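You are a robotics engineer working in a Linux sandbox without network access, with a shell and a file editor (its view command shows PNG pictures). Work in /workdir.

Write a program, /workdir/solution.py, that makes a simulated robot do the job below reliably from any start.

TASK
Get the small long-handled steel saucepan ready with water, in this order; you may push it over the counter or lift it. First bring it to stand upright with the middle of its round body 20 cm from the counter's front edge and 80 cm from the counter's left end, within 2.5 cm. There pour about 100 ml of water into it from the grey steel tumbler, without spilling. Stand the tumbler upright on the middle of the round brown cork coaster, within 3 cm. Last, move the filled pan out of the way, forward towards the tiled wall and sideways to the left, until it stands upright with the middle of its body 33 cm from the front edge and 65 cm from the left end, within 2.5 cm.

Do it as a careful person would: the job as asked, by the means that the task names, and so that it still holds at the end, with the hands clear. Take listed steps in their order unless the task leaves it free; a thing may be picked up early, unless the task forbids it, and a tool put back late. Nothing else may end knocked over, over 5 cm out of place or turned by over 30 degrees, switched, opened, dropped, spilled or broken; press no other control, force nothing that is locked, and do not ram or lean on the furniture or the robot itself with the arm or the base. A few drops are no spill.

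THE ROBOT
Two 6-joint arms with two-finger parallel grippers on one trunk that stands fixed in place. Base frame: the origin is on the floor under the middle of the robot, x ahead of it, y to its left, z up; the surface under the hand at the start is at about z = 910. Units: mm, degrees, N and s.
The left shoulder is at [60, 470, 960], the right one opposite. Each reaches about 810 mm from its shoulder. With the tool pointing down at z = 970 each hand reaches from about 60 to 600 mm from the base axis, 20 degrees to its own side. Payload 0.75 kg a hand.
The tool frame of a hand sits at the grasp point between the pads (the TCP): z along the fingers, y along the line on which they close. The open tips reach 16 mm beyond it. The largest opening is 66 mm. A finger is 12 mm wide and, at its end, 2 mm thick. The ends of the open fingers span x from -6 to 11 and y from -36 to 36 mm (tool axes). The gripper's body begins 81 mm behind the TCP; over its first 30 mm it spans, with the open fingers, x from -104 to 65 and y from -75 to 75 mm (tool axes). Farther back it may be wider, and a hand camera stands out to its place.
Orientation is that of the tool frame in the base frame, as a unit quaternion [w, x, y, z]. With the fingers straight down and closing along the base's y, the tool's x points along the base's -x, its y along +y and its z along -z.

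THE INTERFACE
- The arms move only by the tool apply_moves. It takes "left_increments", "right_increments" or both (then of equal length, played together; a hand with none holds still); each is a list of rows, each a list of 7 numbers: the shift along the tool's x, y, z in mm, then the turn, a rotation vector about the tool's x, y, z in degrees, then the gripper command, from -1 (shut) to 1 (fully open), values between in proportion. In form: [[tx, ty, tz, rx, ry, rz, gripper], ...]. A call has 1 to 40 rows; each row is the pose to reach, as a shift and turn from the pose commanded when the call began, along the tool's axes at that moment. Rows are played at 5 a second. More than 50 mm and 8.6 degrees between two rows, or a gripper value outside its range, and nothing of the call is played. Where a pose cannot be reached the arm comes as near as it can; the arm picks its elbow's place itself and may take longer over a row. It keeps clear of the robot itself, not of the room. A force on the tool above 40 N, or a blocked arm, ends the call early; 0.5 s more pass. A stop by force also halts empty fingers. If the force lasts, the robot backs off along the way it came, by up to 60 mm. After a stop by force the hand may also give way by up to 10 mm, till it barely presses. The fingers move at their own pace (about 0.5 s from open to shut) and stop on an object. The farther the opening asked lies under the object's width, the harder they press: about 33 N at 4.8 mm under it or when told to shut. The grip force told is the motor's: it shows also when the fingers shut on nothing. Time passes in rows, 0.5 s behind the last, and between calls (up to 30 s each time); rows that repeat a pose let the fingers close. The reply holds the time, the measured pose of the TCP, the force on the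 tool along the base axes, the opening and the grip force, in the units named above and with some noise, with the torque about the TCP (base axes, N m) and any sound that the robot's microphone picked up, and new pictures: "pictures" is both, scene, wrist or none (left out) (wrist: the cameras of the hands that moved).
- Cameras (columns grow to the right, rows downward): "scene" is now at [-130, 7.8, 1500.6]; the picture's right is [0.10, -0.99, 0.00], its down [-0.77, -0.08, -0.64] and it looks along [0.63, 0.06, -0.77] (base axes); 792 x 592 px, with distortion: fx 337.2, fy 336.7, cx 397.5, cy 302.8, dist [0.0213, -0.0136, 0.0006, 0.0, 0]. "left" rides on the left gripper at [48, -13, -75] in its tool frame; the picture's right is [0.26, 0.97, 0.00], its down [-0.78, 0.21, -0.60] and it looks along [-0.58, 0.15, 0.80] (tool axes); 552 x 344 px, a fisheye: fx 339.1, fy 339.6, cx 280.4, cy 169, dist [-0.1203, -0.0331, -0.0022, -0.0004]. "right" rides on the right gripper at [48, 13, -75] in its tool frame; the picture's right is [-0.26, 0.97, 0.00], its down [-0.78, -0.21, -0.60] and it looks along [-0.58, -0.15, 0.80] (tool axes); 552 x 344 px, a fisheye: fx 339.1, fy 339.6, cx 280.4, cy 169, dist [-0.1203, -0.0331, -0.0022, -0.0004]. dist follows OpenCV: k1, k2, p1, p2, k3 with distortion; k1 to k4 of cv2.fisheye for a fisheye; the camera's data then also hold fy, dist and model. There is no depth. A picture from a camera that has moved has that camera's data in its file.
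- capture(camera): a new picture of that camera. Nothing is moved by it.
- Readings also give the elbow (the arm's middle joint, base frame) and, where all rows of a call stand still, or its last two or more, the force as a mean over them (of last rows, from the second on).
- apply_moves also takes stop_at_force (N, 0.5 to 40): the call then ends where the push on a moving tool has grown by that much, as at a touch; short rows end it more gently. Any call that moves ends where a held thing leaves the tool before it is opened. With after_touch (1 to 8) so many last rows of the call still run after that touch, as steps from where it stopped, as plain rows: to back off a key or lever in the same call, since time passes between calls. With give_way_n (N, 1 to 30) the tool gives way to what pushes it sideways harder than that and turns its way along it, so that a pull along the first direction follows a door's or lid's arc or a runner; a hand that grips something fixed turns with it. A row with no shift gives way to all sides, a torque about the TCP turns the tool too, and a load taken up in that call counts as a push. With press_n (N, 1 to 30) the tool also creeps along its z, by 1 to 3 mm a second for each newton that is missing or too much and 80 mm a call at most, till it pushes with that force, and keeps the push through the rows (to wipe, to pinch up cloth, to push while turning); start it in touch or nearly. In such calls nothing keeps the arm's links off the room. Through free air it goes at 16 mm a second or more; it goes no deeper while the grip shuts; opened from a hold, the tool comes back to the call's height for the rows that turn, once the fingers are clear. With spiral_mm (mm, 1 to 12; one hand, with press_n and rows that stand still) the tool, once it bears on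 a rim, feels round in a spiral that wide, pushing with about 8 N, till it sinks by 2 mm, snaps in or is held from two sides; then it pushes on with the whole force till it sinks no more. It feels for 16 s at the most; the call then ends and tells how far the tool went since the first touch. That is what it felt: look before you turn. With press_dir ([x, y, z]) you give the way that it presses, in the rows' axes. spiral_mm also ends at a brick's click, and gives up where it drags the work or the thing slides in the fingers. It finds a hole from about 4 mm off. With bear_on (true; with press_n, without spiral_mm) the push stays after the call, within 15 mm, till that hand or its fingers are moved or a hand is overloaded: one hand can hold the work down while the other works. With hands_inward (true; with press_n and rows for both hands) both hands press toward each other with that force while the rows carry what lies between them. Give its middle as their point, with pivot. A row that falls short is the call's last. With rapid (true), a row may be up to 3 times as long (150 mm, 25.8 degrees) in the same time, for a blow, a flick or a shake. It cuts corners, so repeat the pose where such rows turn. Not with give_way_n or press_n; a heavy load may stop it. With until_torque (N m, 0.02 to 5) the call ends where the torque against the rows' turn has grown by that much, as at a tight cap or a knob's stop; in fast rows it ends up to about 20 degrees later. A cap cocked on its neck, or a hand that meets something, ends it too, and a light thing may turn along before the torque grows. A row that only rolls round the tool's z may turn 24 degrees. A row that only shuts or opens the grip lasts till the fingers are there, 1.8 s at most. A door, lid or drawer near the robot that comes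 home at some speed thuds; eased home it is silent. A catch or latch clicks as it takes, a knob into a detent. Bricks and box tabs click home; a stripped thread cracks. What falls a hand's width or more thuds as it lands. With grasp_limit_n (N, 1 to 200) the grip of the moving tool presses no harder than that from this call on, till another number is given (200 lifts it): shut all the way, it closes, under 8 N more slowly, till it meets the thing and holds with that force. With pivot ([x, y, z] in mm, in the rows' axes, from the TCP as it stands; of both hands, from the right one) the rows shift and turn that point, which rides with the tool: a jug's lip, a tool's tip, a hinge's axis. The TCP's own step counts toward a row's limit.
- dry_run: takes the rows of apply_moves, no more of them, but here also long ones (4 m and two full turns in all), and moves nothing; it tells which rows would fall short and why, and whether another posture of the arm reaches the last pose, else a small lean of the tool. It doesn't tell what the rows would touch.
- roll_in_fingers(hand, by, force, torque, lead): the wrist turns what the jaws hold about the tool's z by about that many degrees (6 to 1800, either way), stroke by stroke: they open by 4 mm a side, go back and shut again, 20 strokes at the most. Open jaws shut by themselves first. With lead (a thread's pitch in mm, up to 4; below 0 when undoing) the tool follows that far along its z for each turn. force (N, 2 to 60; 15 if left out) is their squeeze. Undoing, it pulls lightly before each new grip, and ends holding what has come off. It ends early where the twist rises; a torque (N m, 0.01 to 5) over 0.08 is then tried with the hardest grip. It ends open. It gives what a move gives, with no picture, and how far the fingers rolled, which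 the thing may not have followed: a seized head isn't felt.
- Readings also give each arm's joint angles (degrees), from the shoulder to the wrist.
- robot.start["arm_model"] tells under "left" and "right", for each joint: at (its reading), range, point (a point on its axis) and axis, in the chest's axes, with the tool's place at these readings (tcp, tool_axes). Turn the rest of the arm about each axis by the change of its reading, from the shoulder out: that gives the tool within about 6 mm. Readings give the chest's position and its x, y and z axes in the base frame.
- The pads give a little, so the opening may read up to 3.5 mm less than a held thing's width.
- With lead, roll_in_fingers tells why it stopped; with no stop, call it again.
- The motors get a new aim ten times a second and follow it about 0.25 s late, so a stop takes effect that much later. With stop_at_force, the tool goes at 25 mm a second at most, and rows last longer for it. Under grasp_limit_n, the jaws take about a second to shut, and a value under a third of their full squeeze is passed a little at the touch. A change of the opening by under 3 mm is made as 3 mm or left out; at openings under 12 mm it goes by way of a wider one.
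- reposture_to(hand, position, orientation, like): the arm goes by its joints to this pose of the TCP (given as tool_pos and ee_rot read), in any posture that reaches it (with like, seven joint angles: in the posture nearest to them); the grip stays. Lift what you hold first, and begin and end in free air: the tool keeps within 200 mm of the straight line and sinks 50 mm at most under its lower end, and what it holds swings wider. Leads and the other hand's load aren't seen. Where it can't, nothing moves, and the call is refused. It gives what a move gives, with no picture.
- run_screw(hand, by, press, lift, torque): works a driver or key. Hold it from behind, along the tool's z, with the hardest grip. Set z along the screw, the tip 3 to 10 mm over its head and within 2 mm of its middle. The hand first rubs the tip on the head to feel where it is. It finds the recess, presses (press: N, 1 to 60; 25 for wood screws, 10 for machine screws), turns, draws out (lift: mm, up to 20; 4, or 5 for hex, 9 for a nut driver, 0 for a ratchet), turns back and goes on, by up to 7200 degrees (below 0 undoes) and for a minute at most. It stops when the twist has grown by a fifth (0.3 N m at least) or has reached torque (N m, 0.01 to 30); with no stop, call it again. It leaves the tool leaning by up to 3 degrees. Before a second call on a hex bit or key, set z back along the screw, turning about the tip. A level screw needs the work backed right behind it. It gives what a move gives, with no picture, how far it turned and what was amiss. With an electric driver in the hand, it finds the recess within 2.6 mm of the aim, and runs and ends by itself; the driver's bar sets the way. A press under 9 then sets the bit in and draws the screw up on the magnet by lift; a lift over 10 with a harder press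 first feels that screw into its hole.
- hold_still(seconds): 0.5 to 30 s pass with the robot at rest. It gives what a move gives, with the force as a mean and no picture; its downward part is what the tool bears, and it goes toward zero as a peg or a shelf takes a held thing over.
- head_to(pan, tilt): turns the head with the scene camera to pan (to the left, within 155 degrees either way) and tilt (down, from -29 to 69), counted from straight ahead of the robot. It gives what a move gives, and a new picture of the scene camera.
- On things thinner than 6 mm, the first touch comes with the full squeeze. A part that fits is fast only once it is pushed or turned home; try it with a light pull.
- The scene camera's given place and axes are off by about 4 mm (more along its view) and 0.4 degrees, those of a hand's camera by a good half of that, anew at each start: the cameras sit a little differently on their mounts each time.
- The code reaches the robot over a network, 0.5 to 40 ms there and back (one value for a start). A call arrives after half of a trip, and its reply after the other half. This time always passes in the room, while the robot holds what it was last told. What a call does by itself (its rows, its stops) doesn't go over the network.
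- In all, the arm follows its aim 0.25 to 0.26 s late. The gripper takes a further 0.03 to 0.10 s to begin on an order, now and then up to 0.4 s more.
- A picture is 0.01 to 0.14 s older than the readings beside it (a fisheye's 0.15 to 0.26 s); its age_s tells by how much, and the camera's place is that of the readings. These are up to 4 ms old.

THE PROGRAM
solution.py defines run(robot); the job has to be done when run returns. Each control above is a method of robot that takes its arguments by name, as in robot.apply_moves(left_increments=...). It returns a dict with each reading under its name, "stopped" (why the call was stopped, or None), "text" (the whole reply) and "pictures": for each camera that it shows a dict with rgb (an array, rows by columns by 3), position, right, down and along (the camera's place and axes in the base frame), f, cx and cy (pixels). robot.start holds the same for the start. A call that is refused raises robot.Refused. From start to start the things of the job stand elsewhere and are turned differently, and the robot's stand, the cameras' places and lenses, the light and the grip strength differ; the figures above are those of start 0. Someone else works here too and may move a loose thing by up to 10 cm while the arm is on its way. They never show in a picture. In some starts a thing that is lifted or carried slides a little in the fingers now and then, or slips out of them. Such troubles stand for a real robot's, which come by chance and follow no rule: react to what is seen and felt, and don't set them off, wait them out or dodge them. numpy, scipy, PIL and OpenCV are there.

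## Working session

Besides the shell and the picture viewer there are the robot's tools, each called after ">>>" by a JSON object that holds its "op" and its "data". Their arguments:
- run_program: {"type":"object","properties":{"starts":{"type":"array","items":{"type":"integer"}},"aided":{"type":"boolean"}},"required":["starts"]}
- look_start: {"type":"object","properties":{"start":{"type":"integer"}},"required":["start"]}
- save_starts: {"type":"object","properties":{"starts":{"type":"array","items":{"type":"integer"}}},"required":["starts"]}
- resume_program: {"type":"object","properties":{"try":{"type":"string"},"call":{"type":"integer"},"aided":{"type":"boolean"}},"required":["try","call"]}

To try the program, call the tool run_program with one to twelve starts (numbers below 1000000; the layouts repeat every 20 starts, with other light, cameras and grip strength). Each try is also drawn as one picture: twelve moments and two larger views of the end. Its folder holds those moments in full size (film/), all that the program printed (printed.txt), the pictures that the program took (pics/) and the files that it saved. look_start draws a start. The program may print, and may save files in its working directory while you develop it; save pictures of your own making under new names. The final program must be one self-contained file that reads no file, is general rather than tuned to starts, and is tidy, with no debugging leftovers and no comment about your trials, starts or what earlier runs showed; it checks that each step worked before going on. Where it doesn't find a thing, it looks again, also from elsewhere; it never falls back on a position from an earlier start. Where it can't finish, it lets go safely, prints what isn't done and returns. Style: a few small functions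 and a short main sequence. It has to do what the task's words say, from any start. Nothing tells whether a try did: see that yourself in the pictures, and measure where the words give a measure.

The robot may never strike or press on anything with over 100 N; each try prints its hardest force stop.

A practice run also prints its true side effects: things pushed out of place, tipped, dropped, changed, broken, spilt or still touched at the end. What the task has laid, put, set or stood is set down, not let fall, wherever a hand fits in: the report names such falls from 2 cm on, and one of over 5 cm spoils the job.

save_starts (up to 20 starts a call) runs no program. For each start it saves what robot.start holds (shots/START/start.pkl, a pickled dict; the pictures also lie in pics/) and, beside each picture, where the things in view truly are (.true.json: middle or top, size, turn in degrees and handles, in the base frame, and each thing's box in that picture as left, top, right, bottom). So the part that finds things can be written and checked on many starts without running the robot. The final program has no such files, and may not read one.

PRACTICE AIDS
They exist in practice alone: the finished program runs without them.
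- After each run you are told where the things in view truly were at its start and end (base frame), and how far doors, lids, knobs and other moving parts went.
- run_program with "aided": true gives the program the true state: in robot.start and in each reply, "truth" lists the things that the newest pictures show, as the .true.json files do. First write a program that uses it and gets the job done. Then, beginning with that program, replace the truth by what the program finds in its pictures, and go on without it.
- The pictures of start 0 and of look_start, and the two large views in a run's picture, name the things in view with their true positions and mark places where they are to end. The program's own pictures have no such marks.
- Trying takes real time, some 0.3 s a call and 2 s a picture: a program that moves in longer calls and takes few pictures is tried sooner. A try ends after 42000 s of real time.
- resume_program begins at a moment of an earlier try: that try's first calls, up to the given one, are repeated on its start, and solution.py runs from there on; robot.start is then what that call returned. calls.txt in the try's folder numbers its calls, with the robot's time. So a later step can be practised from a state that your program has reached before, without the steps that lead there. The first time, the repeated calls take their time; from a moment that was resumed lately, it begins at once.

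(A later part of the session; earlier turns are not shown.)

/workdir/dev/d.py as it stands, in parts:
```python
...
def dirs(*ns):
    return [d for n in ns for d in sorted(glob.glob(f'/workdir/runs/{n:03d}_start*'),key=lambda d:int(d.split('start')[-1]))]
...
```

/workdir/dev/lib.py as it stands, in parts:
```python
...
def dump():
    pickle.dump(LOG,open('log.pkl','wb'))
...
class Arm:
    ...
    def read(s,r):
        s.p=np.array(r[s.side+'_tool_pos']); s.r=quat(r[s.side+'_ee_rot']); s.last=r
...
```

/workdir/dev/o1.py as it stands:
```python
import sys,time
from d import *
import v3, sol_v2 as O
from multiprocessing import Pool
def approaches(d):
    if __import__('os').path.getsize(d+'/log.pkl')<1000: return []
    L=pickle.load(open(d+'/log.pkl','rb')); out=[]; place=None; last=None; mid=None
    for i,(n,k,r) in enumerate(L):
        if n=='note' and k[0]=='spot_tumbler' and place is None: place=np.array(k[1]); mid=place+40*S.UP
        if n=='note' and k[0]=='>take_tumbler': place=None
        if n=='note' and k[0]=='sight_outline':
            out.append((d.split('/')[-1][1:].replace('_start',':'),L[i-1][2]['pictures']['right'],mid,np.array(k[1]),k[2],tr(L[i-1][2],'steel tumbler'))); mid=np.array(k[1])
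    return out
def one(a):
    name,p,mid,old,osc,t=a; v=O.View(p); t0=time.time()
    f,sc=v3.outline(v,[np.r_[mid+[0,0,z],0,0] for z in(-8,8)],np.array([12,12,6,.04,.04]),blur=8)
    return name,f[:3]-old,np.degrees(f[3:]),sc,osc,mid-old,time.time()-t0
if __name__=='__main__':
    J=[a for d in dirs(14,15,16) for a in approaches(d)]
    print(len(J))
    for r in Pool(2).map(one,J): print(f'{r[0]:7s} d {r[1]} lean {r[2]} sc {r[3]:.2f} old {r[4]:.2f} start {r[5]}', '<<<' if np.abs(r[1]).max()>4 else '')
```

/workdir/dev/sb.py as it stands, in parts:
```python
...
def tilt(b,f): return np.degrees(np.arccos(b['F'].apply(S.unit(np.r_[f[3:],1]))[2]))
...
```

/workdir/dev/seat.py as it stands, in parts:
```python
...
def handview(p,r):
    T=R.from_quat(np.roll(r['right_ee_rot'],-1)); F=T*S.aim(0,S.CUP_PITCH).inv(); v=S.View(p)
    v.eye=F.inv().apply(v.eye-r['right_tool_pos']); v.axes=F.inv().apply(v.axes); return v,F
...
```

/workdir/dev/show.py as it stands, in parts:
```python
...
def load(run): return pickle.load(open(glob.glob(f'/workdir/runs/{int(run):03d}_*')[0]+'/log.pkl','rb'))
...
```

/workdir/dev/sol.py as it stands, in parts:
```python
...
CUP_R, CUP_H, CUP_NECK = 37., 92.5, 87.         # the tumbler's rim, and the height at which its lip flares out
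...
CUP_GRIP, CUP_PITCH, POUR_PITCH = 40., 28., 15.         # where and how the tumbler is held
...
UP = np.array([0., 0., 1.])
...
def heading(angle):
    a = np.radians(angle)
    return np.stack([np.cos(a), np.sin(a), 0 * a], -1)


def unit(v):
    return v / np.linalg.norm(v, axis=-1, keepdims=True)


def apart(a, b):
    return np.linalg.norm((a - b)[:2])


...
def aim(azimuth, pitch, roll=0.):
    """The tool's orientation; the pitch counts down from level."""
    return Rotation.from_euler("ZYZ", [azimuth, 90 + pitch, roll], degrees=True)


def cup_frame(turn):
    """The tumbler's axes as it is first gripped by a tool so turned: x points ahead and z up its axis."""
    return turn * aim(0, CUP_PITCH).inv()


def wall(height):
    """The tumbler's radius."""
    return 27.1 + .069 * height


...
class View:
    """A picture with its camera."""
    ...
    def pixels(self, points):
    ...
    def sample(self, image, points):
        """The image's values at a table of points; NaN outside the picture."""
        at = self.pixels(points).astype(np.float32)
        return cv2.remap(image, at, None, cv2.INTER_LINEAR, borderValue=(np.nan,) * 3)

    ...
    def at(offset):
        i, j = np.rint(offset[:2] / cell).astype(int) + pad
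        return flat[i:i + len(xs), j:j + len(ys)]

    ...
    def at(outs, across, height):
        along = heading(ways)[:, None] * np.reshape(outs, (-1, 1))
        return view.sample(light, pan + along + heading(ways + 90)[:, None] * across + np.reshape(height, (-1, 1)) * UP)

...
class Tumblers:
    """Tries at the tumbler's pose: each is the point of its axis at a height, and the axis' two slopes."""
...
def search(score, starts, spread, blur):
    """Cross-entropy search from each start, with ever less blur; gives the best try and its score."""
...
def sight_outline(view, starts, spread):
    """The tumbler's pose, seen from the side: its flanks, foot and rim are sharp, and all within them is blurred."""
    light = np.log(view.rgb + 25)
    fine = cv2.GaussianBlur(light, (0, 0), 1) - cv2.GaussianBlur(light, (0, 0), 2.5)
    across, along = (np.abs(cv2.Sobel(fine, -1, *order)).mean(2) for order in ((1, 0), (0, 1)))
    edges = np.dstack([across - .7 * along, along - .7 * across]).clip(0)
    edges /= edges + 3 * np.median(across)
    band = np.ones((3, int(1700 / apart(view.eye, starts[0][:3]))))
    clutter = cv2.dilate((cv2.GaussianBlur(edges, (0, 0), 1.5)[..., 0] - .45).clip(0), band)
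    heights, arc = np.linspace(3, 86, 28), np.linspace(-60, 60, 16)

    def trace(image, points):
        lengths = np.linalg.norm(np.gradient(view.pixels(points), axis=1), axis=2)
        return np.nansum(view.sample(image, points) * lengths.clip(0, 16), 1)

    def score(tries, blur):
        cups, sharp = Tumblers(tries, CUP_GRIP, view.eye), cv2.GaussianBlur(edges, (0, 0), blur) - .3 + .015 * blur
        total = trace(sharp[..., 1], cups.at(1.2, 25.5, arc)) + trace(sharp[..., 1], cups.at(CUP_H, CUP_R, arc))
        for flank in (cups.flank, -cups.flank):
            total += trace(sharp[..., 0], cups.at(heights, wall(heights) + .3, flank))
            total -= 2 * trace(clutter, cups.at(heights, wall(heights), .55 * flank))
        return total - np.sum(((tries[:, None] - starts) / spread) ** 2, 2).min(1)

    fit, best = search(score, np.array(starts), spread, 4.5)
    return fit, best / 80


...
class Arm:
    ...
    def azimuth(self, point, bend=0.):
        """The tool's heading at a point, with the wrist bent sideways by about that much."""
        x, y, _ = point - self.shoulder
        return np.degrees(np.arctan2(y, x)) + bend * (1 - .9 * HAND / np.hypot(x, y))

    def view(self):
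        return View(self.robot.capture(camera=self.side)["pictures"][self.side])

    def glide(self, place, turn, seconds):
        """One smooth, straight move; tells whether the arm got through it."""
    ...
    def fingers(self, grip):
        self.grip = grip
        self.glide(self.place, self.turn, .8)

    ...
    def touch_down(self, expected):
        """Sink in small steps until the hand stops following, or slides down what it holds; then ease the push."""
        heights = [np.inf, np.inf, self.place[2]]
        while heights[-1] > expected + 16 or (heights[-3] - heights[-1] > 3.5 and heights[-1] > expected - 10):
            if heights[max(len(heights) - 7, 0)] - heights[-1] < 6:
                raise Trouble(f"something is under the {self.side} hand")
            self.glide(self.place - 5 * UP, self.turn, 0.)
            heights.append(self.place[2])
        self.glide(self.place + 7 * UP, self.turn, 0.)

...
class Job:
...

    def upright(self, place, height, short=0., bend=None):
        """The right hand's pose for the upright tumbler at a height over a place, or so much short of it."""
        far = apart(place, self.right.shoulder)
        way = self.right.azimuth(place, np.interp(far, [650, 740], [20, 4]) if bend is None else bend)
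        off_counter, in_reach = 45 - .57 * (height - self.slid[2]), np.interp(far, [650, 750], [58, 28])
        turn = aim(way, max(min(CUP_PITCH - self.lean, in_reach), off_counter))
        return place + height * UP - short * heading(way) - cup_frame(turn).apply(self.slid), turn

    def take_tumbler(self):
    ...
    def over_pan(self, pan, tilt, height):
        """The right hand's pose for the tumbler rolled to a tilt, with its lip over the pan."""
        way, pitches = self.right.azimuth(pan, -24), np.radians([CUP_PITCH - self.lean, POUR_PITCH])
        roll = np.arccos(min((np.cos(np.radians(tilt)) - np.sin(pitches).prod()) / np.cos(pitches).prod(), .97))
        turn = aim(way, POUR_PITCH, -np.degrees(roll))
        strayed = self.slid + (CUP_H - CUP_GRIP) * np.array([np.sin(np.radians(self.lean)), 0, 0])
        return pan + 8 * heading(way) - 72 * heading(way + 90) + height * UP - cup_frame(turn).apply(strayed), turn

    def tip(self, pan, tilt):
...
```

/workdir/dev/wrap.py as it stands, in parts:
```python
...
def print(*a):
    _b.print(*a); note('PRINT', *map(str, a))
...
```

View /tmp/a.png

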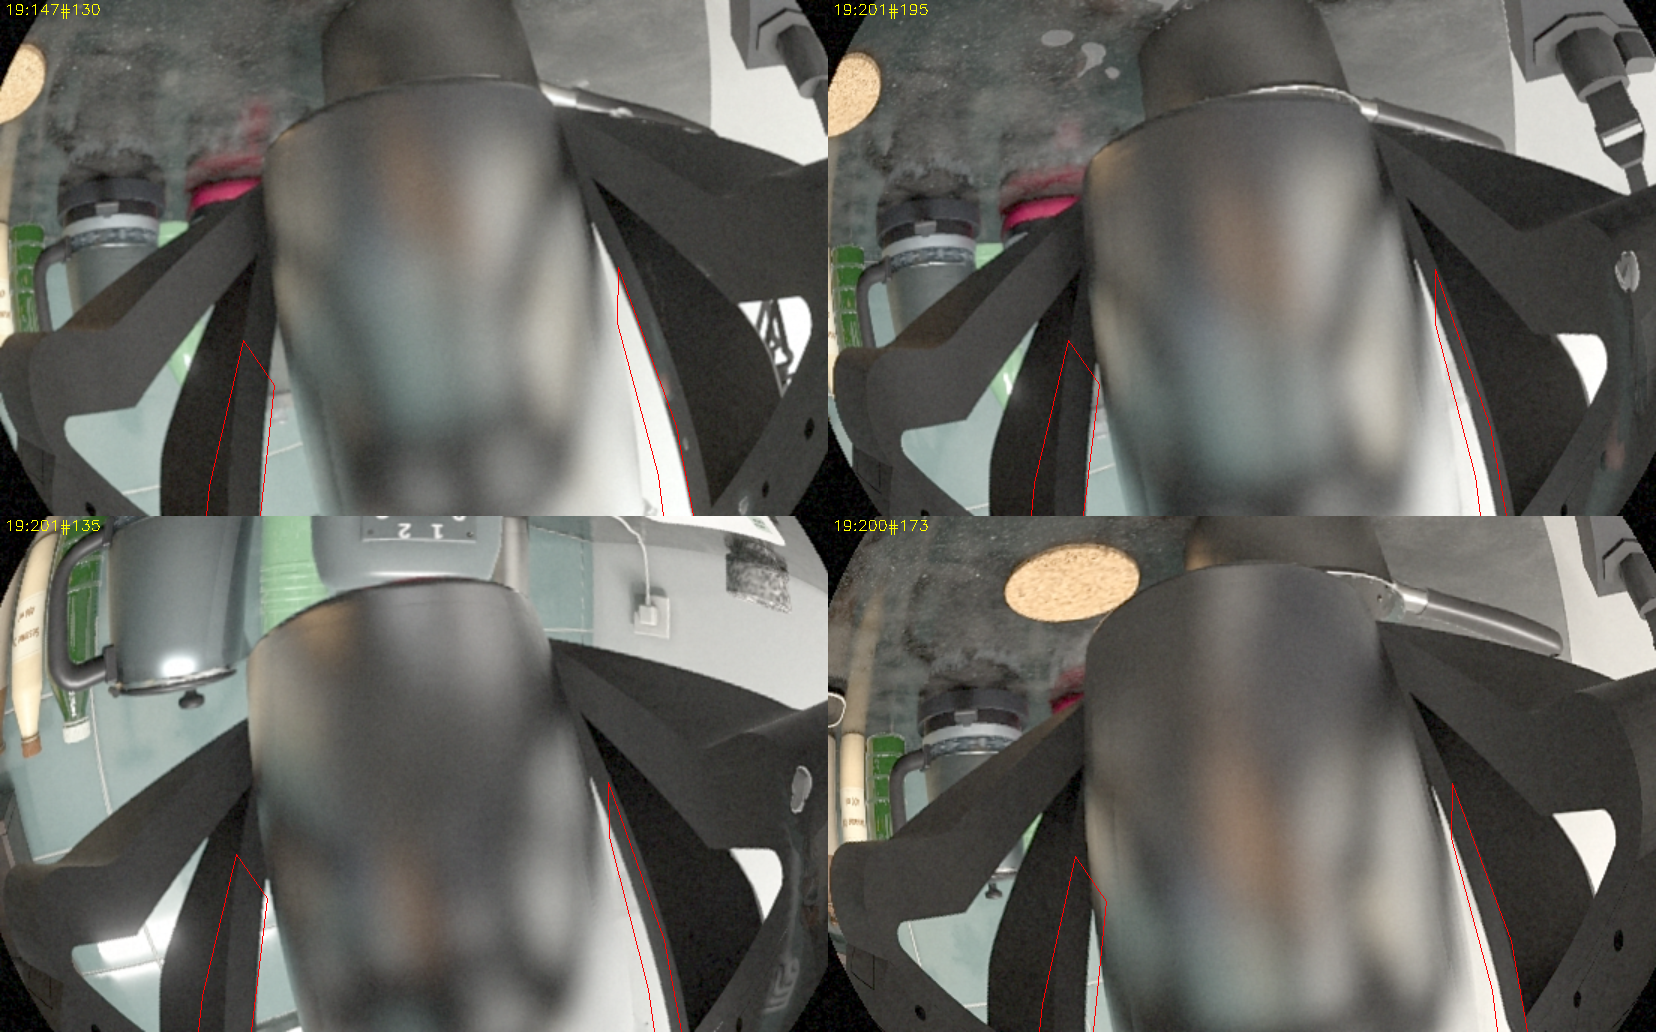

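```bash
cd /workdir/dev; cat > m2.py <<'E'
import sys
from sb import *
from multiprocessing import Pool
from sol import *
cv2.setNumThreads(1)
def outline(view, starts, spread, op, inset, fill, sat=3, prior=1):
    light = np.log(view.rgb + 25)
    fine = cv2.GaussianBlur(light, (0, 0), 1) - cv2.GaussianBlur(light, (0, 0), 2.5)
    across, along = (np.abs(cv2.Sobel(fine, -1, *order)).mean(2) for order in ((1, 0), (0, 1)))
    edges = np.dstack([across - .7 * along, along - .7 * across]).clip(0)
    edges /= edges + sat * np.median(across)
    band = np.ones((3, int(1700 / apart(view.eye, starts[0][:3]))))
    clutter = cv2.dilate((cv2.GaussianBlur(edges, (0, 0), 1.5)[..., 0] - .45).clip(0), band)
    if inset is not None:
        # fingers: dark pixels with a much brighter neighbour on the tumbler's side
        if inset=='dark':
            g=cv2.GaussianBlur(light.mean(2),(0,0),1); k=np.ones((1,9),np.uint8)
            strong=cv2.dilate(((cv2.dilate(g,k)-cv2.erode(g,k))>fill).astype(np.uint8),np.ones((1,5),np.uint8))>0
            edges[strong,0]=np.minimum(edges[strong,0],.25)
        else:
          for s in (1,-1):
            line=aim(0,CUP_PITCH).apply([[x,s*(op/2),z] for x,z in [(-8,-14),(-9,-24),(-12,-50),(-14,-68)]])
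            m=np.zeros(edges.shape[:2],np.uint8); cv2.polylines(m,[view.pixels(line).astype(np.int32)],False,1,inset)
            edges[m>0,0]=np.minimum(edges[m>0,0],fill)
    heights, arc = np.linspace(3, 86, 28), np.linspace(-60, 60, 16)
    def trace(image, points):
        lengths = np.linalg.norm(np.gradient(view.pixels(points), axis=1), axis=2)
        return np.nansum(view.sample(image, points) * lengths.clip(0, 16), 1)
    def score(tries, blur):
        cups, sharp = Tumblers(tries, CUP_GRIP, view.eye), cv2.GaussianBlur(edges, (0, 0), blur) - .3 + .015 * blur
        total = trace(sharp[..., 1], cups.at(1.2, 25.5, arc)) + trace(sharp[..., 1], cups.at(CUP_H, CUP_R, arc))
        for flank in (cups.flank, -cups.flank):
            total += trace(sharp[..., 0], cups.at(heights, wall(heights) + .3, flank))
            total -= 2 * trace(clutter, cups.at(heights, wall(heights), .55 * flank))
        return total - prior*np.sum(((tries[:, None] - starts) / spread) ** 2, 2).min(1)
    fit, best = search(score, np.array(starts), spread, 4.5)
    return fit, best / 80
def two(a):
    b,kw=a
    v,F=handview(b['p'],b['r']); op=b['r']['right_opening']; risen=(b['op0']-op)/.17
    return outline(v,[[x,0,risen+.8*x,s,0] for x in (-2,-15) for s in (-.6,-.3,0,.3)],(6,1.5,6,.1,.012),op,**kw)
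B=pickle.load(open('/tmp/sb.pkl','rb'))
hard=[b for b in B if b['fit'] is not None and (b['fit'][0][3]<-12 or b['fit'][0][3]>9)]
names={b['name'] for b in hard}
BB=hard+[b for b in B[::12] if b['name'] not in names]
def test(**kw):
    with Pool(2) as p: O=p.map(two,[(b,kw) for b in BB])
    e=np.array([tilt(b,o[0])-b['t']['tilt'] for b,o in zip(BB,O)])
    print(kw,'sd %.1f'%e.std(),'low',np.sort([round(o[1],1) for o in O])[:4],[(b['name'],round(np.degrees(np.arctan(o[0][3]))),round(x)) for b,o,x in zip(BB,O,e) if abs(x)>6],flush=True)
    return O
if __name__=='__main__':
    print(len(BB))
    test(inset=None,fill=0)
    test(inset=25,fill=.3); test(inset=25,fill=.15); test(inset='dark',fill=.7)
E
time python m2.py
```

```text
72
{'inset': None, 'fill': 0} sd 4.7 low [1.5 1.5 1.6 1.7] [('19:147#86', -34, 13), ('19:147#130', -41, 26), ('19:201#75', -15, 7), ('19:201#91', -18, 8), ('19:201#135', -18, 10), ('19:201#195', -35, 18), ('19:211#63', -9, 7)]
{'inset': 25, 'fill': 0.3} sd 3.2 low [0.9 0.9 0.9 0.9] [('18:147#58', -16, 7), ('19:147#84', -28, 9), ('19:147#86', -35, 14), ('19:147#132', -11, -6), ('19:205#89', -15, 7)]
{'inset': 25, 'fill': 0.15} sd 4.1 low [0.5 0.5 0.5 0.6] [('18:147#58', -16, 7), ('19:147#84', -29, 10), ('19:147#86', -35, 14), ('19:147#130', -37, 22), ('19:147#132', -11, -6), ('19:205#89', -15, 7)]
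{'inset': 'dark', 'fill': 0.7} sd 2.5 low [0.2 0.4 0.4 0.5] [('18:28#83', -18, -7), ('19:147#132', -11, -6)]
real	3m14.744s
user	6m22.778s
sys	0m1.457s
```

```bash
cd /workdir/dev; cat > m3.py <<'E'
import sys
import m2
from m2 import *
def search_all(score, starts, spread, blur):
    random, ends = np.random.default_rng(0), []
    for mean in starts:
        scatter = np.diag(np.square(spread))
        for count, width in zip([1500] + 17 * [300], np.geomspace(blur, 1, 18)):
            tries = random.multivariate_normal(mean, scatter, count)
            best = tries[score(tries, width).argsort()[-25:]]
            scatter = (scatter + (best - mean).T @ (best - mean) / len(best)) / 2
            mean = best.mean(0)
        ends.append(mean)
    ends=np.array(ends)
    # profile over lean
    return ends, score(ends, 1)*80
m2.search=search_all
if __name__=='__main__':
    out={}
    for name,kw in (('base',dict(inset=None,fill=0)),('sat1',dict(inset=None,fill=0,sat=1.5)),('m',dict(inset=25,fill=.5)),('dark',dict(inset='dark',fill=.9))):
        with Pool(2) as p: O=p.map(two,[(b,kw) for b in BB])
        out[name]=O; pickle.dump(out,open('/tmp/m3.pkl','wb'))
E
time python m3.py; cat > m4.py <<'E'
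from m2 import *
out=pickle.load(open('/tmp/m3.pkl','rb'))
for name,O in out.items():
    R=[]
    for b,(e,s) in zip(BB,O):
        err=np.array([tilt(b,f)-b['t']['tilt'] for f in e]); lean=np.degrees(np.arctan(e[:,3])); k=s.argmax()
        far=np.abs(lean-lean[k])>7
        j=np.flatnonzero(far)[s[far].argmax()] if far.any() else k
        R.append((round(s[k]-s[j]) if far.any() else 999,b['name'],round(s[k]),round(lean[k]),round(err[k]),round(lean[j]),round(err[j])))
    print(name,'min score',sorted(r[2] for r in R)[:4])
    for r in sorted(R):
        if r[0]<25 or abs(r[4])>6: print('    ',r)
E
python m4.py
```

```text
base min score [118, 121, 126, 138]
     (6, '19:201#195', 152, -35, 18, -14, -1)
     (8, '19:201#138', 168, -13, -1, -40, 15)
     (8, '19:201#197', 149, -14, -1, -36, 1)
     (10, '19:201#135', 193, -18, 10, -10, 2)
     (16, '19:218#152', 186, -7, 3, -14, 11)
     (18, '19:147#132', 153, -40, 3, -11, -6)
     (29, '19:147#130', 160, -41, 26, -10, -5)
     (999, '19:147#86', 147, -34, 13, -34, 13)
     (999, '19:201#75', 205, -15, 7, -15, 7)
     (999, '19:201#91', 208, -18, 8, -18, 8)
     (999, '19:211#63', 185, -9, 7, -9, 7)
sat1 min score [178, 198, 201, 202]
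     (17, '19:147#132', 201, -11, -6, -39, 3)
     (20, '19:147#130', 205, -10, -5, -41, 26)
     (999, '19:201#135', 259, -17, 9, -17, 9)
     (999, '19:201#75', 257, -15, 7, -15, 7)
m min score [97, 98, 105, 108]
     (2, '19:147#130', 115, -10, -5, -39, 24)
     (3, '19:147#86', 108, -34, 13, -25, 4)
     (21, '19:147#132', 122, -11, -6, -40, 3)
dark min score [43, 68, 71, 72]
real	3m13.680s
user	6m21.296s
sys	0m1.432s
```

```bash
cd /workdir/dev; cat > m5.py <<'E'
import sys,time
import m2
from m2 import *
from o1 import approaches
def one(a):
    (name,p,mid,old,osc,t),sat=a; v=S.View(p)
    go=lambda m:outline(v,[np.r_[m+[x,y,0],0,0] for x in (-10,10) for y in (-10,10)],(10,10,8,.04,.04),66,None,0,sat)
    f,sc=go(mid)
    side=np.cross(S.unit((old-v.eye)*[1,1,0]),S.UP); n=go(old+70*side)
    return name,f[:3]-old,sc,(int(S.apart(n[0][:3],old)),round(float(n[1]),2))
if __name__=='__main__':
    J=[a for d in dirs(14,15) for a in approaches(d)]
    for sat in (1.5,1.):
        with Pool(2) as p: R=p.map(one,[(a,sat) for a in J])
        print('sat',sat,len(R),'d',np.abs([r[1] for r in R]).max(0),'true',np.sort([r[2] for r in R])[:6],'null',np.sort([r[3][1] for r in R if r[3][0]>25])[-6:])
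    test(inset=None,fill=0,sat=1.); test(inset=None,fill=0,sat=1.5)
E
time python m5.py
```

```text
sat 1.5 40 d [8.1 1.9 2.6] true [1.5 2.5 2.7 2.8 2.8 2.8] null [0.7 0.8 0.8 0.8 0.9 0.9]
sat 1.0 40 d [8.5 2.4 2.6] true [1.9 2.7 3.  3.  3.1 3.1] null [0.9 0.9 0.9 0.9 1.  1.2]
{'inset': None, 'fill': 0, 'sat': 1.0} sd 2.6 low [2.4 2.7 2.7 2.8] [('19:147#132', -11, -7), ('19:201#75', -16, 9), ('19:201#135', -16, 9)]
{'inset': None, 'fill': 0, 'sat': 1.5} sd 2.5 low [2.2 2.5 2.5 2.5] [('19:147#132', -11, -6), ('19:201#75', -15, 7), ('19:201#135', -17, 9)]
real	2m37.012s
user	4m57.860s
sys	0m9.748s
```

```bash
cd /workdir/dev; python - <<'E'
s=open('sol.py').read()
def rep(a,b):
    global s
    assert s.count(a)==1,(s.count(a),a); s=s.replace(a,b)
rep("edges /= edges + 3 * np.median(across)","edges /= edges + 1.5 * np.median(across)")
rep("return fit, best / 80","return fit, best / 95")
rep('''    def view(self):
''','''    def unstretched(self, place, most):
        """The place, brought nearer by up to so many mm where it would stretch the arm."""
        return place - np.clip(apart(place, self.shoulder) - 738, 0, most) * heading(self.azimuth(place))

    def view(self):
''')
rep("self.glide(self.place + 7 * UP, self.turn, 0.)","self.glide(self.place + 10 * UP, self.turn, 0.)")
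rep('''    def upright(self, place, height, short=0., bend=None):
''','''    def strayed(self, height):
        """How far the tumbler's axis, at a height, has moved in the fingers."""
        tipped = Rotation.from_euler("y", self.lean, degrees=True).apply(UP) - UP
        return self.slid + (height - CUP_GRIP) * tipped

    def upright(self, place, height, short=0., bend=None):
''')
rep("np.interp(far, [650, 750], [58, 28])","np.interp(far, [650, 765], [58, 23])")
rep('''        return place + height * UP - short * heading(way) - cup_frame(turn).apply(self.slid), turn
''','''        grip = place + (height - CUP_GRIP) * UP + cup_frame(turn).apply(CUP_GRIP * UP - self.strayed(0))
        return self.right.unstretched(grip - short * heading(way), 14), turn
''')
rep('''        strayed = self.slid + (CUP_H - CUP_GRIP) * np.array([np.sin(np.radians(self.lean)), 0, 0])
        return pan + 8 * heading(way) - 72 * heading(way + 90) + height * UP - cup_frame(turn).apply(strayed), turn
''','''        grip = pan + 8 * heading(way) - 72 * heading(way + 90) + height * UP
        return self.right.unstretched(grip - cup_frame(turn).apply(self.strayed(CUP_H)), 22), turn
''')
open('sol.py','w').write(s)
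E
awk 'length>120' sol.py; cat sol.py wrap.py > ../solution.py; python -c "import sol"
```

```text
(no output)
```

>>> {"op": "run_program", "data": {"starts": [208,218,213,147,200,225,227,238,233,239,226,232], "aided": true}}

```text
start 208: the program ran to its end; ended at 251 s after 137 calls; force stops 0; side effects: none; picture: runs/020_start208/film.png
truly, at the start (base frame, mm): milk pan middle [389.0, 220.0, 959.0], turned 90.0 degrees; granite counter top [620.0, -150.0, 910.0], turned -90.0 degrees; steel tumbler middle [458.0, -72.0, 957.0], turned -48.0 degrees; coaster middle [565.0, -240.0, 913.0], turned -146.0 degrees; kitchen scale tare button middle [528.0, 309.0, 929.0], slid to -0.0 (shut 0.0, open 2.0)
truly, at the end (base frame, mm): milk pan middle [501.0, 194.0, 959.0], turned 148.0 degrees; granite counter top [620.0, -150.0, 910.0], turned -90.0 degrees; steel tumbler middle [564.0, -235.0, 963.0], turned -56.0 degrees; coaster middle [565.0, -240.0, 913.0], turned -146.0 degrees; kitchen scale tare button middle [528.0, 309.0, 929.0], slid to -0.0 (shut 0.0, open 2.0); mortar middle [590.0, 610.0, 955.0], turned -90.0 degrees; kitchen scale middle [610.0, 370.0, 919.0], turned -86.0 degrees; top drawer middle [472.0, 490.0, 779.0], slid to 0.0 (shut 0.0, open 475.0)
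truly, parts that move: kitchen scale tare button slides from 0 (shut) to 2 (open) mm: -0 at the start, -0 to -0 on the way, -0 at the end; top drawer slides from 0 (shut) to 475 (open) mm: 0 at the start, 0 to 0 on the way, 0 at the end; kettle switch turns from 0 (shut) to 14 (open) degrees: 0 at the start, 0 to 0 on the way, 0 at the end; grinder dial turns from 0 (shut) to 144 (open) degrees: 0 at the start, 0 to 0 on the way, 0 at the end; kettle lid turns from 0 (shut) to 82 (open) degrees: -0 at the start, -0 to -0 on the way, -0 at the end; second drawer slides from 0 (shut) to 475 (open) mm: 0 at the start, 0 to 0 on the way, 0 at the end; narrow unit drawer slides from 0 (shut) to 475 (open) mm: 0 at the start, 0 to 0 on the way, 0 at the end
Done, with 103 ml in the pan.

start 218: the program ran to its end; ended at 324 s after 236 calls; force stops 0; side effects: steel tumbler is still touched; picture: runs/020_start218/film.png
truly, at the start (base frame, mm): milk pan middle [424.0, 447.0, 959.0], turned 90.0 degrees; granite counter top [670.0, 0.0, 910.0], turned -90.0 degrees; steel tumbler middle [567.0, -136.0, 957.0], turned 135.0 degrees; coaster middle [555.0, 6.0, 913.0], turned -88.0 degrees; kitchen scale tare button middle [578.0, 459.0, 929.0], slid to -0.0 (shut 0.0, open 2.0)
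truly, at the end (base frame, mm): milk pan middle [416.0, 204.0, 959.0], turned 144.0 degrees; granite counter top [670.0, 0.0, 910.0], turned -90.0 degrees; steel tumbler middle [448.0, -447.0, 1114.0], turned 93.0 degrees; coaster middle [555.0, 6.0, 913.0], turned -88.0 degrees; tea strainer middle [685.0, -470.0, 934.0], turned -2.0 degrees; teaspoon middle [655.0, -305.0, 918.0], turned 6.0 degrees; jar lid middle [810.0, -378.0, 995.0], turned -102.0 degrees; induction plate heat dial middle [619.0, -760.0, 947.0], turned to 210.0 degrees (shut 210.0, open 0.0); narrow unit drawer middle [524.0, -660.0, 781.0], slid to 0.0 (shut 0.0, open 475.0); kitchen scale tare button middle [578.0, 459.0, 929.0], slid to -0.0 (shut 0.0, open 2.0); ajwain jar middle [810.0, -378.0, 955.0], turned -102.0 degrees; jar lid middle [875.0, -430.0, 995.0], turned -84.0 degrees; induction plate middle [795.0, -680.0, 942.0], turned -90.0 degrees
truly, parts that move: kitchen scale tare button slides from 0 (shut) to 2 (open) mm: -0 at the start, -0 to -0 on the way, -0 at the end; kettle switch turns from 0 (shut) to 14 (open) degrees: 0 at the start, 0 to 0 on the way, 0 at the end; grinder dial turns from 0 (shut) to 144 (open) degrees: 0 at the start, 0 to 0 on the way, 0 at the end; kettle lid turns from 0 (shut) to 82 (open) degrees: -0 at the start, -0 to -0 on the way, -0 at the end; induction plate heat dial turns from 210 (shut) to 0 (open) degrees: 210 at the start, 210 to 210 on the way, 210 at the end; narrow unit drawer slides from 0 (shut) to 475 (open) mm: 0 at the start, 0 to 0 on the way, 0 at the end; top drawer slides from 0 (shut) to 475 (open) mm: 0 at the start, 0 to 0 on the way, 0 at the end; second drawer slides from 0 (shut) to 475 (open) mm: 0 at the start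, 0 to 0 on the way, 0 at the end
Trouble: the tumbler has slid in the fingers
Trouble: the right hand can't get to [ 442. -470. 1090.]
Trouble: the right hand can't get to [ 442. -470. 1090.]
Trouble: the right hand can't get to [ 442. -470. 1090.]
Trouble: the right hand can't get to [ 442. -470. 1090.]
Trouble: the right hand can't get to [ 442. -470. 1090.]
Trouble: the right hand can't get to [ 442. -470. 1090.]
Trouble: the right hand can't get to [ 442. -470. 1090.]
Trouble: the right hand can't get to [ 442. -470. 1090.]
Trouble: the right hand can't get to [ 442. -470. 1090.]
Trouble: the right hand can't get to [ 442. -470. 1090.]
Trouble: the right hand can't get to [ 442. -470. 1090.]
Trouble: the right hand can't get to [ 442. -470. 1090.]
Trouble: the right hand can't get to [ 442. -470. 1090.]
Trouble: the right hand can't get to [ 442. -470. 1090.]
Trouble: the right hand can't get to [ 442. -470. 1090.]
Trouble: the right hand can't get to [ 442. -470. 1090.]
Trouble: the right hand can't get to [ 442. -470. 1090.]
Trouble: the right hand can't get to [ 442. -470. 1090.]
Trouble: the right hand can't get to [ 442. -470. 1090.]
Trouble: the right hand can't get to [ 442. -470. 1090.]
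Trouble: the right hand can't get to [ 442. -470. 1090.]
Trouble: the right hand can't get to [ 442. -470. 1090.]
Trouble: the right hand can't get to [ 442. -470. 1090.]
Trouble: the right hand can't get to [ 442. -470. 1090.]
Trouble: the right hand can't get to [ 442. -470. 1090.]
Trouble: the right hand can't get to [ 442. -470. 1090.]
Trouble: the right hand can't get to [ 442. -470. 1090.]
Trouble: the right hand can't get to [ 442. -470. 1090.]
Not done: stand tumbler, move pan aside

start 213: the program ran to its end; ended at 345 s after 185 calls; force stops 0; side effects: none; picture: runs/020_start213/film.png
truly, at the start (base frame, mm): milk pan middle [440.0, 95.0, 959.0], turned 90.0 degrees; granite counter top [720.0, -250.0, 910.0], turned -90.0 degrees; steel tumbler middle [426.0, -209.0, 957.0], turned -157.0 degrees; coaster middle [760.0, -234.0, 913.0], turned -36.0 degrees
truly, at the end (base frame, mm): milk pan middle [598.0, 96.0, 959.0], turned 149.0 degrees; granite counter top [720.0, -250.0, 910.0], turned -90.0 degrees; steel tumbler middle [764.0, -232.0, 963.0], turned 176.0 degrees; coaster middle [760.0, -234.0, 913.0], turned -36.0 degrees
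truly, parts that move: kettle switch turns from 0 (shut) to 14 (open) degrees: 0 at the start, 0 to 0 on the way, 0 at the end; grinder dial turns from 0 (shut) to 144 (open) degrees: 0 at the start, 0 to 0 on the way, 0 at the end; kitchen scale tare button slides from 0 (shut) to 2 (open) mm: -0 at the start, -0 to -0 on the way, -0 at the end; top drawer slides from 0 (shut) to 475 (open) mm: 0 at the start, 0 to 0 on the way, 0 at the end; second drawer slides from 0 (shut) to 475 (open) mm: 0 at the start, 0 to 0 on the way, 0 at the end; kettle lid turns from 0 (shut) to 82 (open) degrees: -0 at the start, -0 to -0 on the way, -0 at the end
Trouble: the tumbler has slid in the fingers
Done, with 100 ml in the pan.

start 147: the program ran to its end; ended at 395 s after 210 calls; force stops 0; side effects: none; picture: runs/020_start147/film.png
truly, at the start (base frame, mm): milk pan middle [432.0, 365.0, 959.0], turned 90.0 degrees; granite counter top [670.0, 0.0, 910.0], turned -90.0 degrees; steel tumbler middle [505.0, -160.0, 957.0], turned 30.0 degrees; coaster middle [634.0, -130.0, 913.0], turned -167.0 degrees
truly, at the end (base frame, mm): milk pan middle [541.0, 318.0, 959.0], turned 160.0 degrees; granite counter top [670.0, 0.0, 910.0], turned -90.0 degrees; steel tumbler middle [649.0, -128.0, 963.0], turned 8.0 degrees; coaster middle [634.0, -130.0, 913.0], turned -167.0 degrees; kitchen scale tare button middle [578.0, 459.0, 929.0], slid to -0.0 (shut 0.0, open 2.0)
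truly, parts that move: kitchen scale tare button slides from 0 (shut) to 2 (open) mm: -0 at the start, -0 to -0 on the way, -0 at the end; kettle switch turns from 0 (shut) to 14 (open) degrees: 0 at the start, 0 to 0 on the way, 0 at the end; induction plate heat dial turns from 210 (shut) to 0 (open) degrees: 210 at the start, 210 to 210 on the way, 210 at the end; narrow unit drawer slides from 0 (shut) to 475 (open) mm: 0 at the start, 0 to 0 on the way, 0 at the end; top drawer slides from 0 (shut) to 475 (open) mm: 0 at the start, 0 to 0 on the way, 0 at the end; grinder dial turns from 0 (shut) to 144 (open) degrees: 0 at the start, 0 to 0 on the way, 0 at the end; second drawer slides from 0 (shut) to 475 (open) mm: 0 at the start, 0 to 0 on the way, 0 at the end; kettle lid turns from 0 (shut) to 82 (open) degrees: -0 at the start, -0 to -0 on the way, -0 at the end
Trouble: the tumbler has slid in the fingers
Trouble: the tumbler has slid in the fingers
Done, with 116 ml in the pan.

start 200: the program ran to its end; ended at 291 s after 178 calls; force stops 0; side effects: none; picture: runs/020_start200/film.png
truly, at the start (base frame, mm): milk pan middle [444.0, 203.0, 959.0], turned 90.0 degrees; granite counter top [670.0, -100.0, 910.0], turned -90.0 degrees; steel tumbler middle [436.0, -160.0, 957.0], turned -61.0 degrees; coaster middle [595.0, -35.0, 913.0], turned -2.0 degrees
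truly, at the end (base frame, mm): milk pan middle [542.0, 239.0, 959.0], turned 153.0 degrees; granite counter top [670.0, -100.0, 910.0], turned -90.0 degrees; steel tumbler middle [607.0, -34.0, 963.0], turned -83.0 degrees; coaster middle [595.0, -35.0, 913.0], turned -2.0 degrees; kitchen scale tare button middle [578.0, 359.0, 929.0], slid to -0.0 (shut 0.0, open 2.0)
truly, parts that move: kitchen scale tare button slides from 0 (shut) to 2 (open) mm: -0 at the start, -0 to -0 on the way, -0 at the end; kettle switch turns from 0 (shut) to 14 (open) degrees: 0 at the start, 0 to 0 on the way, 0 at the end; grinder dial turns from 0 (shut) to 144 (open) degrees: 0 at the start, 0 to 0 on the way, 0 at the end; narrow unit drawer slides from 0 (shut) to 475 (open) mm: 0 at the start, 0 to 0 on the way, 0 at the end; top drawer slides from 0 (shut) to 475 (open) mm: 0 at the start, 0 to 0 on the way, 0 at the end; kettle lid turns from 0 (shut) to 82 (open) degrees: -0 at the start, -0 to -0 on the way, -0 at the end; induction plate heat dial turns from 210 (shut) to 0 (open) degrees: 210 at the start, 210 to 210 on the way, 210 at the end; second drawer slides from 0 (shut) to 475 (open) mm: 0 at the start, 0 to 0 on the way, 0 at the end
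Trouble: the tumbler has slid in the fingers
Trouble: the right hand can't get to [ 260. -470. 1170.]
Trouble: the right hand can't get to [ 260. -470. 1170.]
Trouble: the right hand can't get to [ 260. -470. 1170.]
Trouble: the right hand can't get to [ 260. -470. 1170.]
Trouble: the right hand can't get to [ 260. -470. 1170.]
Trouble: the right hand can't get to [ 260. -470. 1170.]
Done, with 95 ml in the pan.

start 225: the program ran to its end; ended at 250 s after 137 calls; force stops 0; side effects: none; picture: runs/020_start225/film.png
truly, at the start (base frame, mm): milk pan middle [550.0, 170.0, 959.0], turned 90.0 degrees; granite counter top [670.0, -100.0, 910.0], turned -90.0 degrees; steel tumbler middle [486.0, -269.0, 957.0], turned -37.0 degrees; coaster middle [716.0, -111.0, 913.0], turned 75.0 degrees; mortar middle [640.0, 660.0, 955.0], turned -90.0 degrees
truly, at the end (base frame, mm): milk pan middle [543.0, 238.0, 959.0], turned 152.0 degrees; granite counter top [670.0, -100.0, 910.0], turned -90.0 degrees; steel tumbler middle [718.0, -115.0, 963.0], turned -44.0 degrees; coaster middle [716.0, -111.0, 913.0], turned 75.0 degrees; kitchen scale tare button middle [578.0, 359.0, 929.0], slid to -0.0 (shut 0.0, open 2.0)
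truly, parts that move: kitchen scale tare button slides from 0 (shut) to 2 (open) mm: -0 at the start, -0 to -0 on the way, -0 at the end; kettle switch turns from 0 (shut) to 14 (open) degrees: 0 at the start, 0 to 0 on the way, 0 at the end; right counter cupboard door turns from 0 (shut) to 108 (open) degrees: 0 at the start, 0 to 0 on the way, 0 at the end; narrow unit drawer slides from 0 (shut) to 475 (open) mm: 0 at the start, 0 to 0 on the way, 0 at the end; grinder dial turns from 0 (shut) to 144 (open) degrees: 0 at the start, 0 to 0 on the way, 0 at the end; top drawer slides from 0 (shut) to 475 (open) mm: 0 at the start, 0 to 0 on the way, 0 at the end; kettle lid turns from 0 (shut) to 82 (open) degrees: -0 at the start, -0 to -0 on the way, -0 at the end; induction plate heat dial turns from 210 (shut) to 0 (open) degrees: 210 at the start, 210 to 210 on the way, 210 at the end
Done, with 105 ml in the pan.

start 227: the program ran to its end; ended at 391 s after 232 calls; force stops 0; side effects: none; picture: runs/020_start227/film.png
truly, at the start (base frame, mm): milk pan middle [432.0, 365.0, 959.0], turned 90.0 degrees; granite counter top [670.0, 0.0, 910.0], turned -90.0 degrees; steel tumbler middle [505.0, -160.0, 957.0], turned 30.0 degrees; coaster middle [634.0, -130.0, 913.0], turned -167.0 degrees
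truly, at the end (base frame, mm): milk pan middle [542.0, 324.0, 959.0], turned 161.0 degrees; granite counter top [670.0, 0.0, 910.0], turned -90.0 degrees; steel tumbler middle [649.0, -137.0, 963.0], turned 18.0 degrees; coaster middle [637.0, -128.0, 913.0], turned -167.0 degrees; kitchen scale tare button middle [578.0, 459.0, 929.0], slid to -0.0 (shut 0.0, open 2.0)
truly, parts that move: kitchen scale tare button slides from 0 (shut) to 2 (open) mm: -0 at the start, -0 to -0 on the way, -0 at the end; kettle switch turns from 0 (shut) to 14 (open) degrees: 0 at the start, 0 to 0 on the way, 0 at the end; induction plate heat dial turns from 210 (shut) to 0 (open) degrees: 210 at the start, 210 to 210 on the way, 210 at the end; narrow unit drawer slides from 0 (shut) to 475 (open) mm: 0 at the start, 0 to 0 on the way, 0 at the end; top drawer slides from 0 (shut) to 475 (open) mm: 0 at the start, 0 to 0 on the way, 0 at the end; grinder dial turns from 0 (shut) to 144 (open) degrees: 0 at the start, 0 to 0 on the way, 0 at the end; second drawer slides from 0 (shut) to 475 (open) mm: 0 at the start, 0 to 0 on the way, 0 at the end; kettle lid turns from 0 (shut) to 82 (open) degrees: -0 at the start, -0 to -0 on the way, -0 at the end
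Trouble: something is under the right hand
Trouble: something is under the right hand
Trouble: something is under the right hand
Trouble: something is under the right hand
Done, with 102 ml in the pan.

start 238: the program ran to its end; ended at 252 s after 138 calls; force stops 0; side effects: none; picture: runs/020_start238/film.png
truly, at the start (base frame, mm): milk pan middle [424.0, 447.0, 959.0], turned 90.0 degrees; granite counter top [670.0, 0.0, 910.0], turned -90.0 degrees; steel tumbler middle [567.0, -136.0, 957.0], turned 135.0 degrees; coaster middle [555.0, 6.0, 913.0], turned -88.0 degrees
truly, at the end (base frame, mm): milk pan middle [540.0, 328.0, 959.0], turned 159.0 degrees; granite counter top [670.0, 0.0, 910.0], turned -90.0 degrees; steel tumbler middle [558.0, 10.0, 963.0], turned 143.0 degrees; coaster middle [555.0, 6.0, 913.0], turned -88.0 degrees; kitchen scale tare button middle [578.0, 459.0, 929.0], slid to -0.0 (shut 0.0, open 2.0)
truly, parts that move: kitchen scale tare button slides from 0 (shut) to 2 (open) mm: -0 at the start, -0 to -0 on the way, -0 at the end; kettle switch turns from 0 (shut) to 14 (open) degrees: 0 at the start, 0 to 0 on the way, 0 at the end; grinder dial turns from 0 (shut) to 144 (open) degrees: 0 at the start, 0 to 0 on the way, 0 at the end; kettle lid turns from 0 (shut) to 82 (open) degrees: -0 at the start, -0 to -0 on the way, -0 at the end; induction plate heat dial turns from 210 (shut) to 0 (open) degrees: 210 at the start, 210 to 210 on the way, 210 at the end; narrow unit drawer slides from 0 (shut) to 475 (open) mm: 0 at the start, 0 to 0 on the way, 0 at the end; top drawer slides from 0 (shut) to 475 (open) mm: 0 at the start, 0 to 0 on the way, 0 at the end; second drawer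 slides from 0 (shut) to 475 (open) mm: 0 at the start, 0 to 0 on the way, 0 at the end
Done, with 104 ml in the pan.

start 233: the program ran to its end; ended at 271 s after 150 calls; force stops 0; side effects: none; picture: runs/020_start233/film.png
truly, at the start (base frame, mm): milk pan middle [440.0, 95.0, 959.0], turned 90.0 degrees; granite counter top [720.0, -250.0, 910.0], turned -90.0 degrees; steel tumbler middle [426.0, -209.0, 957.0], turned -157.0 degrees; coaster middle [760.0, -234.0, 913.0], turned -36.0 degrees
truly, at the end (base frame, mm): milk pan middle [597.0, 88.0, 959.0], turned 148.0 degrees; granite counter top [720.0, -250.0, 910.0], turned -90.0 degrees; steel tumbler middle [758.0, -233.0, 963.0], turned 176.0 degrees; coaster middle [760.0, -234.0, 913.0], turned -36.0 degrees
truly, parts that move: kettle switch turns from 0 (shut) to 14 (open) degrees: 0 at the start, 0 to 0 on the way, 0 at the end; grinder dial turns from 0 (shut) to 144 (open) degrees: 0 at the start, 0 to 0 on the way, 0 at the end; kitchen scale tare button slides from 0 (shut) to 2 (open) mm: -0 at the start, -0 to -0 on the way, -0 at the end; top drawer slides from 0 (shut) to 475 (open) mm: 0 at the start, 0 to 0 on the way, 0 at the end; second drawer slides from 0 (shut) to 475 (open) mm: 0 at the start, 0 to 0 on the way, 0 at the end; kettle lid turns from 0 (shut) to 82 (open) degrees: -0 at the start, -0 to -0 on the way, -0 at the end
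Done, with 104 ml in the pan.

start 239: the program ran to its end; ended at 467 s after 251 calls; force stops 0; side effects: none; picture: runs/020_start239/film.png
truly, at the start (base frame, mm): milk pan middle [450.0, 162.0, 959.0], turned 90.0 degrees; granite counter top [720.0, -250.0, 910.0], turned -90.0 degrees; steel tumbler middle [509.0, -277.0, 957.0], turned -14.0 degrees; coaster middle [705.0, -291.0, 913.0], turned -125.0 degrees
truly, at the end (base frame, mm): milk pan middle [598.0, 97.0, 959.0], turned 144.0 degrees; granite counter top [720.0, -250.0, 910.0], turned -90.0 degrees; steel tumbler middle [708.0, -291.0, 963.0], turned -26.0 degrees; coaster middle [705.0, -291.0, 913.0], turned -125.0 degrees
truly, parts that move: kettle switch turns from 0 (shut) to 14 (open) degrees: 0 at the start, 0 to 0 on the way, 0 at the end; grinder dial turns from 0 (shut) to 144 (open) degrees: 0 at the start, 0 to 0 on the way, 0 at the end; kettle lid turns from 0 (shut) to 82 (open) degrees: -0 at the start, -0 to -0 on the way, -0 at the end; kitchen scale tare button slides from 0 (shut) to 2 (open) mm: -0 at the start, -0 to -0 on the way, -0 at the end; top drawer slides from 0 (shut) to 475 (open) mm: 0 at the start, 0 to 0 on the way, 0 at the end; second drawer slides from 0 (shut) to 475 (open) mm: 0 at the start, 0 to 0 on the way, 0 at the end
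Trouble: the tumbler has slid in the fingers
Trouble: the tumbler has slid in the fingers
Trouble: the tumbler has slid in the fingers
Done, with 101 ml in the pan.

start 226: the program ran to its end; ended at 257 s after 139 calls; force stops 0; side effects: none; picture: runs/020_start226/film.png
truly, at the start (base frame, mm): milk pan middle [430.0, 194.0, 959.0], turned 90.0 degrees; granite counter top [670.0, -200.0, 910.0], turned -90.0 degrees; steel tumbler middle [387.0, -247.0, 957.0], turned 158.0 degrees; coaster middle [716.0, -258.0, 913.0], turned -152.0 degrees; mortar middle [640.0, 560.0, 955.0], turned -90.0 degrees; kitchen scale tare button middle [578.0, 259.0, 929.0], slid to -0.0 (shut 0.0, open 2.0)
truly, at the end (base frame, mm): milk pan middle [551.0, 146.0, 959.0], turned 146.0 degrees; granite counter top [670.0, -200.0, 910.0], turned -90.0 degrees; steel tumbler middle [719.0, -260.0, 963.0], turned 140.0 degrees; coaster middle [716.0, -258.0, 913.0], turned -153.0 degrees; mortar middle [640.0, 560.0, 955.0], turned -90.0 degrees
truly, parts that move: kitchen scale tare button slides from 0 (shut) to 2 (open) mm: -0 at the start, -0 to -0 on the way, -0 at the end; kettle switch turns from 0 (shut) to 14 (open) degrees: 0 at the start, 0 to 0 on the way, 0 at the end; top drawer slides from 0 (shut) to 475 (open) mm: 0 at the start, 0 to 0 on the way, 0 at the end; grinder dial turns from 0 (shut) to 144 (open) degrees: 0 at the start, 0 to 0 on the way, 0 at the end; second drawer slides from 0 (shut) to 475 (open) mm: 0 at the start, 0 to 0 on the way, 0 at the end; kettle lid turns from 0 (shut) to 82 (open) degrees: -0 at the start, -0 to -0 on the way, -0 at the end
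Done, with 101 ml in the pan.

start 232: the program ran to its end; ended at 236 s after 132 calls; force stops 0; side effects: none; picture: runs/020_start232/film.png
truly, at the start (base frame, mm): milk pan middle [298.0, 255.0, 959.0], turned 90.0 degrees; granite counter top [620.0, -150.0, 910.0], turned -90.0 degrees; steel tumbler middle [490.0, -239.0, 957.0], turned 81.0 degrees; coaster middle [635.0, -244.0, 913.0], turned 166.0 degrees; kitchen scale tare button middle [528.0, 309.0, 929.0], slid to -0.0 (shut 0.0, open 2.0); mortar middle [590.0, 610.0, 955.0], turned -90.0 degrees; kitchen scale middle [610.0, 370.0, 919.0], turned -86.0 degrees; top drawer middle [472.0, 490.0, 779.0], slid to 0.0 (shut 0.0, open 475.0)
truly, at the end (base frame, mm): milk pan middle [502.0, 194.0, 959.0], turned 147.0 degrees; granite counter top [620.0, -150.0, 910.0], turned -90.0 degrees; steel tumbler middle [649.0, -250.0, 963.0], turned 62.0 degrees; coaster middle [635.0, -244.0, 913.0], turned 166.0 degrees; kitchen scale tare button middle [528.0, 309.0, 929.0], slid to -0.0 (shut 0.0, open 2.0); mortar middle [590.0, 610.0, 955.0], turned -90.0 degrees; kitchen scale middle [610.0, 370.0, 919.0], turned -86.0 degrees; top drawer middle [472.0, 490.0, 779.0], slid to 0.0 (shut 0.0, open 475.0)
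truly, parts that move: kitchen scale tare button slides from 0 (shut) to 2 (open) mm: -0 at the start, -0 to -0 on the way, -0 at the end; top drawer slides from 0 (shut) to 475 (open) mm: 0 at the start, 0 to 0 on the way, 0 at the end; kettle switch turns from 0 (shut) to 14 (open) degrees: 0 at the start, 0 to 0 on the way, 0 at the end; grinder dial turns from 0 (shut) to 144 (open) degrees: 0 at the start, 0 to 0 on the way, 0 at the end; kettle lid turns from 0 (shut) to 82 (open) degrees: -0 at the start, -0 to -0 on the way, -0 at the end; second drawer slides from 0 (shut) to 475 (open) mm: 0 at the start, 0 to 0 on the way, 0 at the end
Trouble: the pan has moved
Done, with 94 ml in the pan.
```

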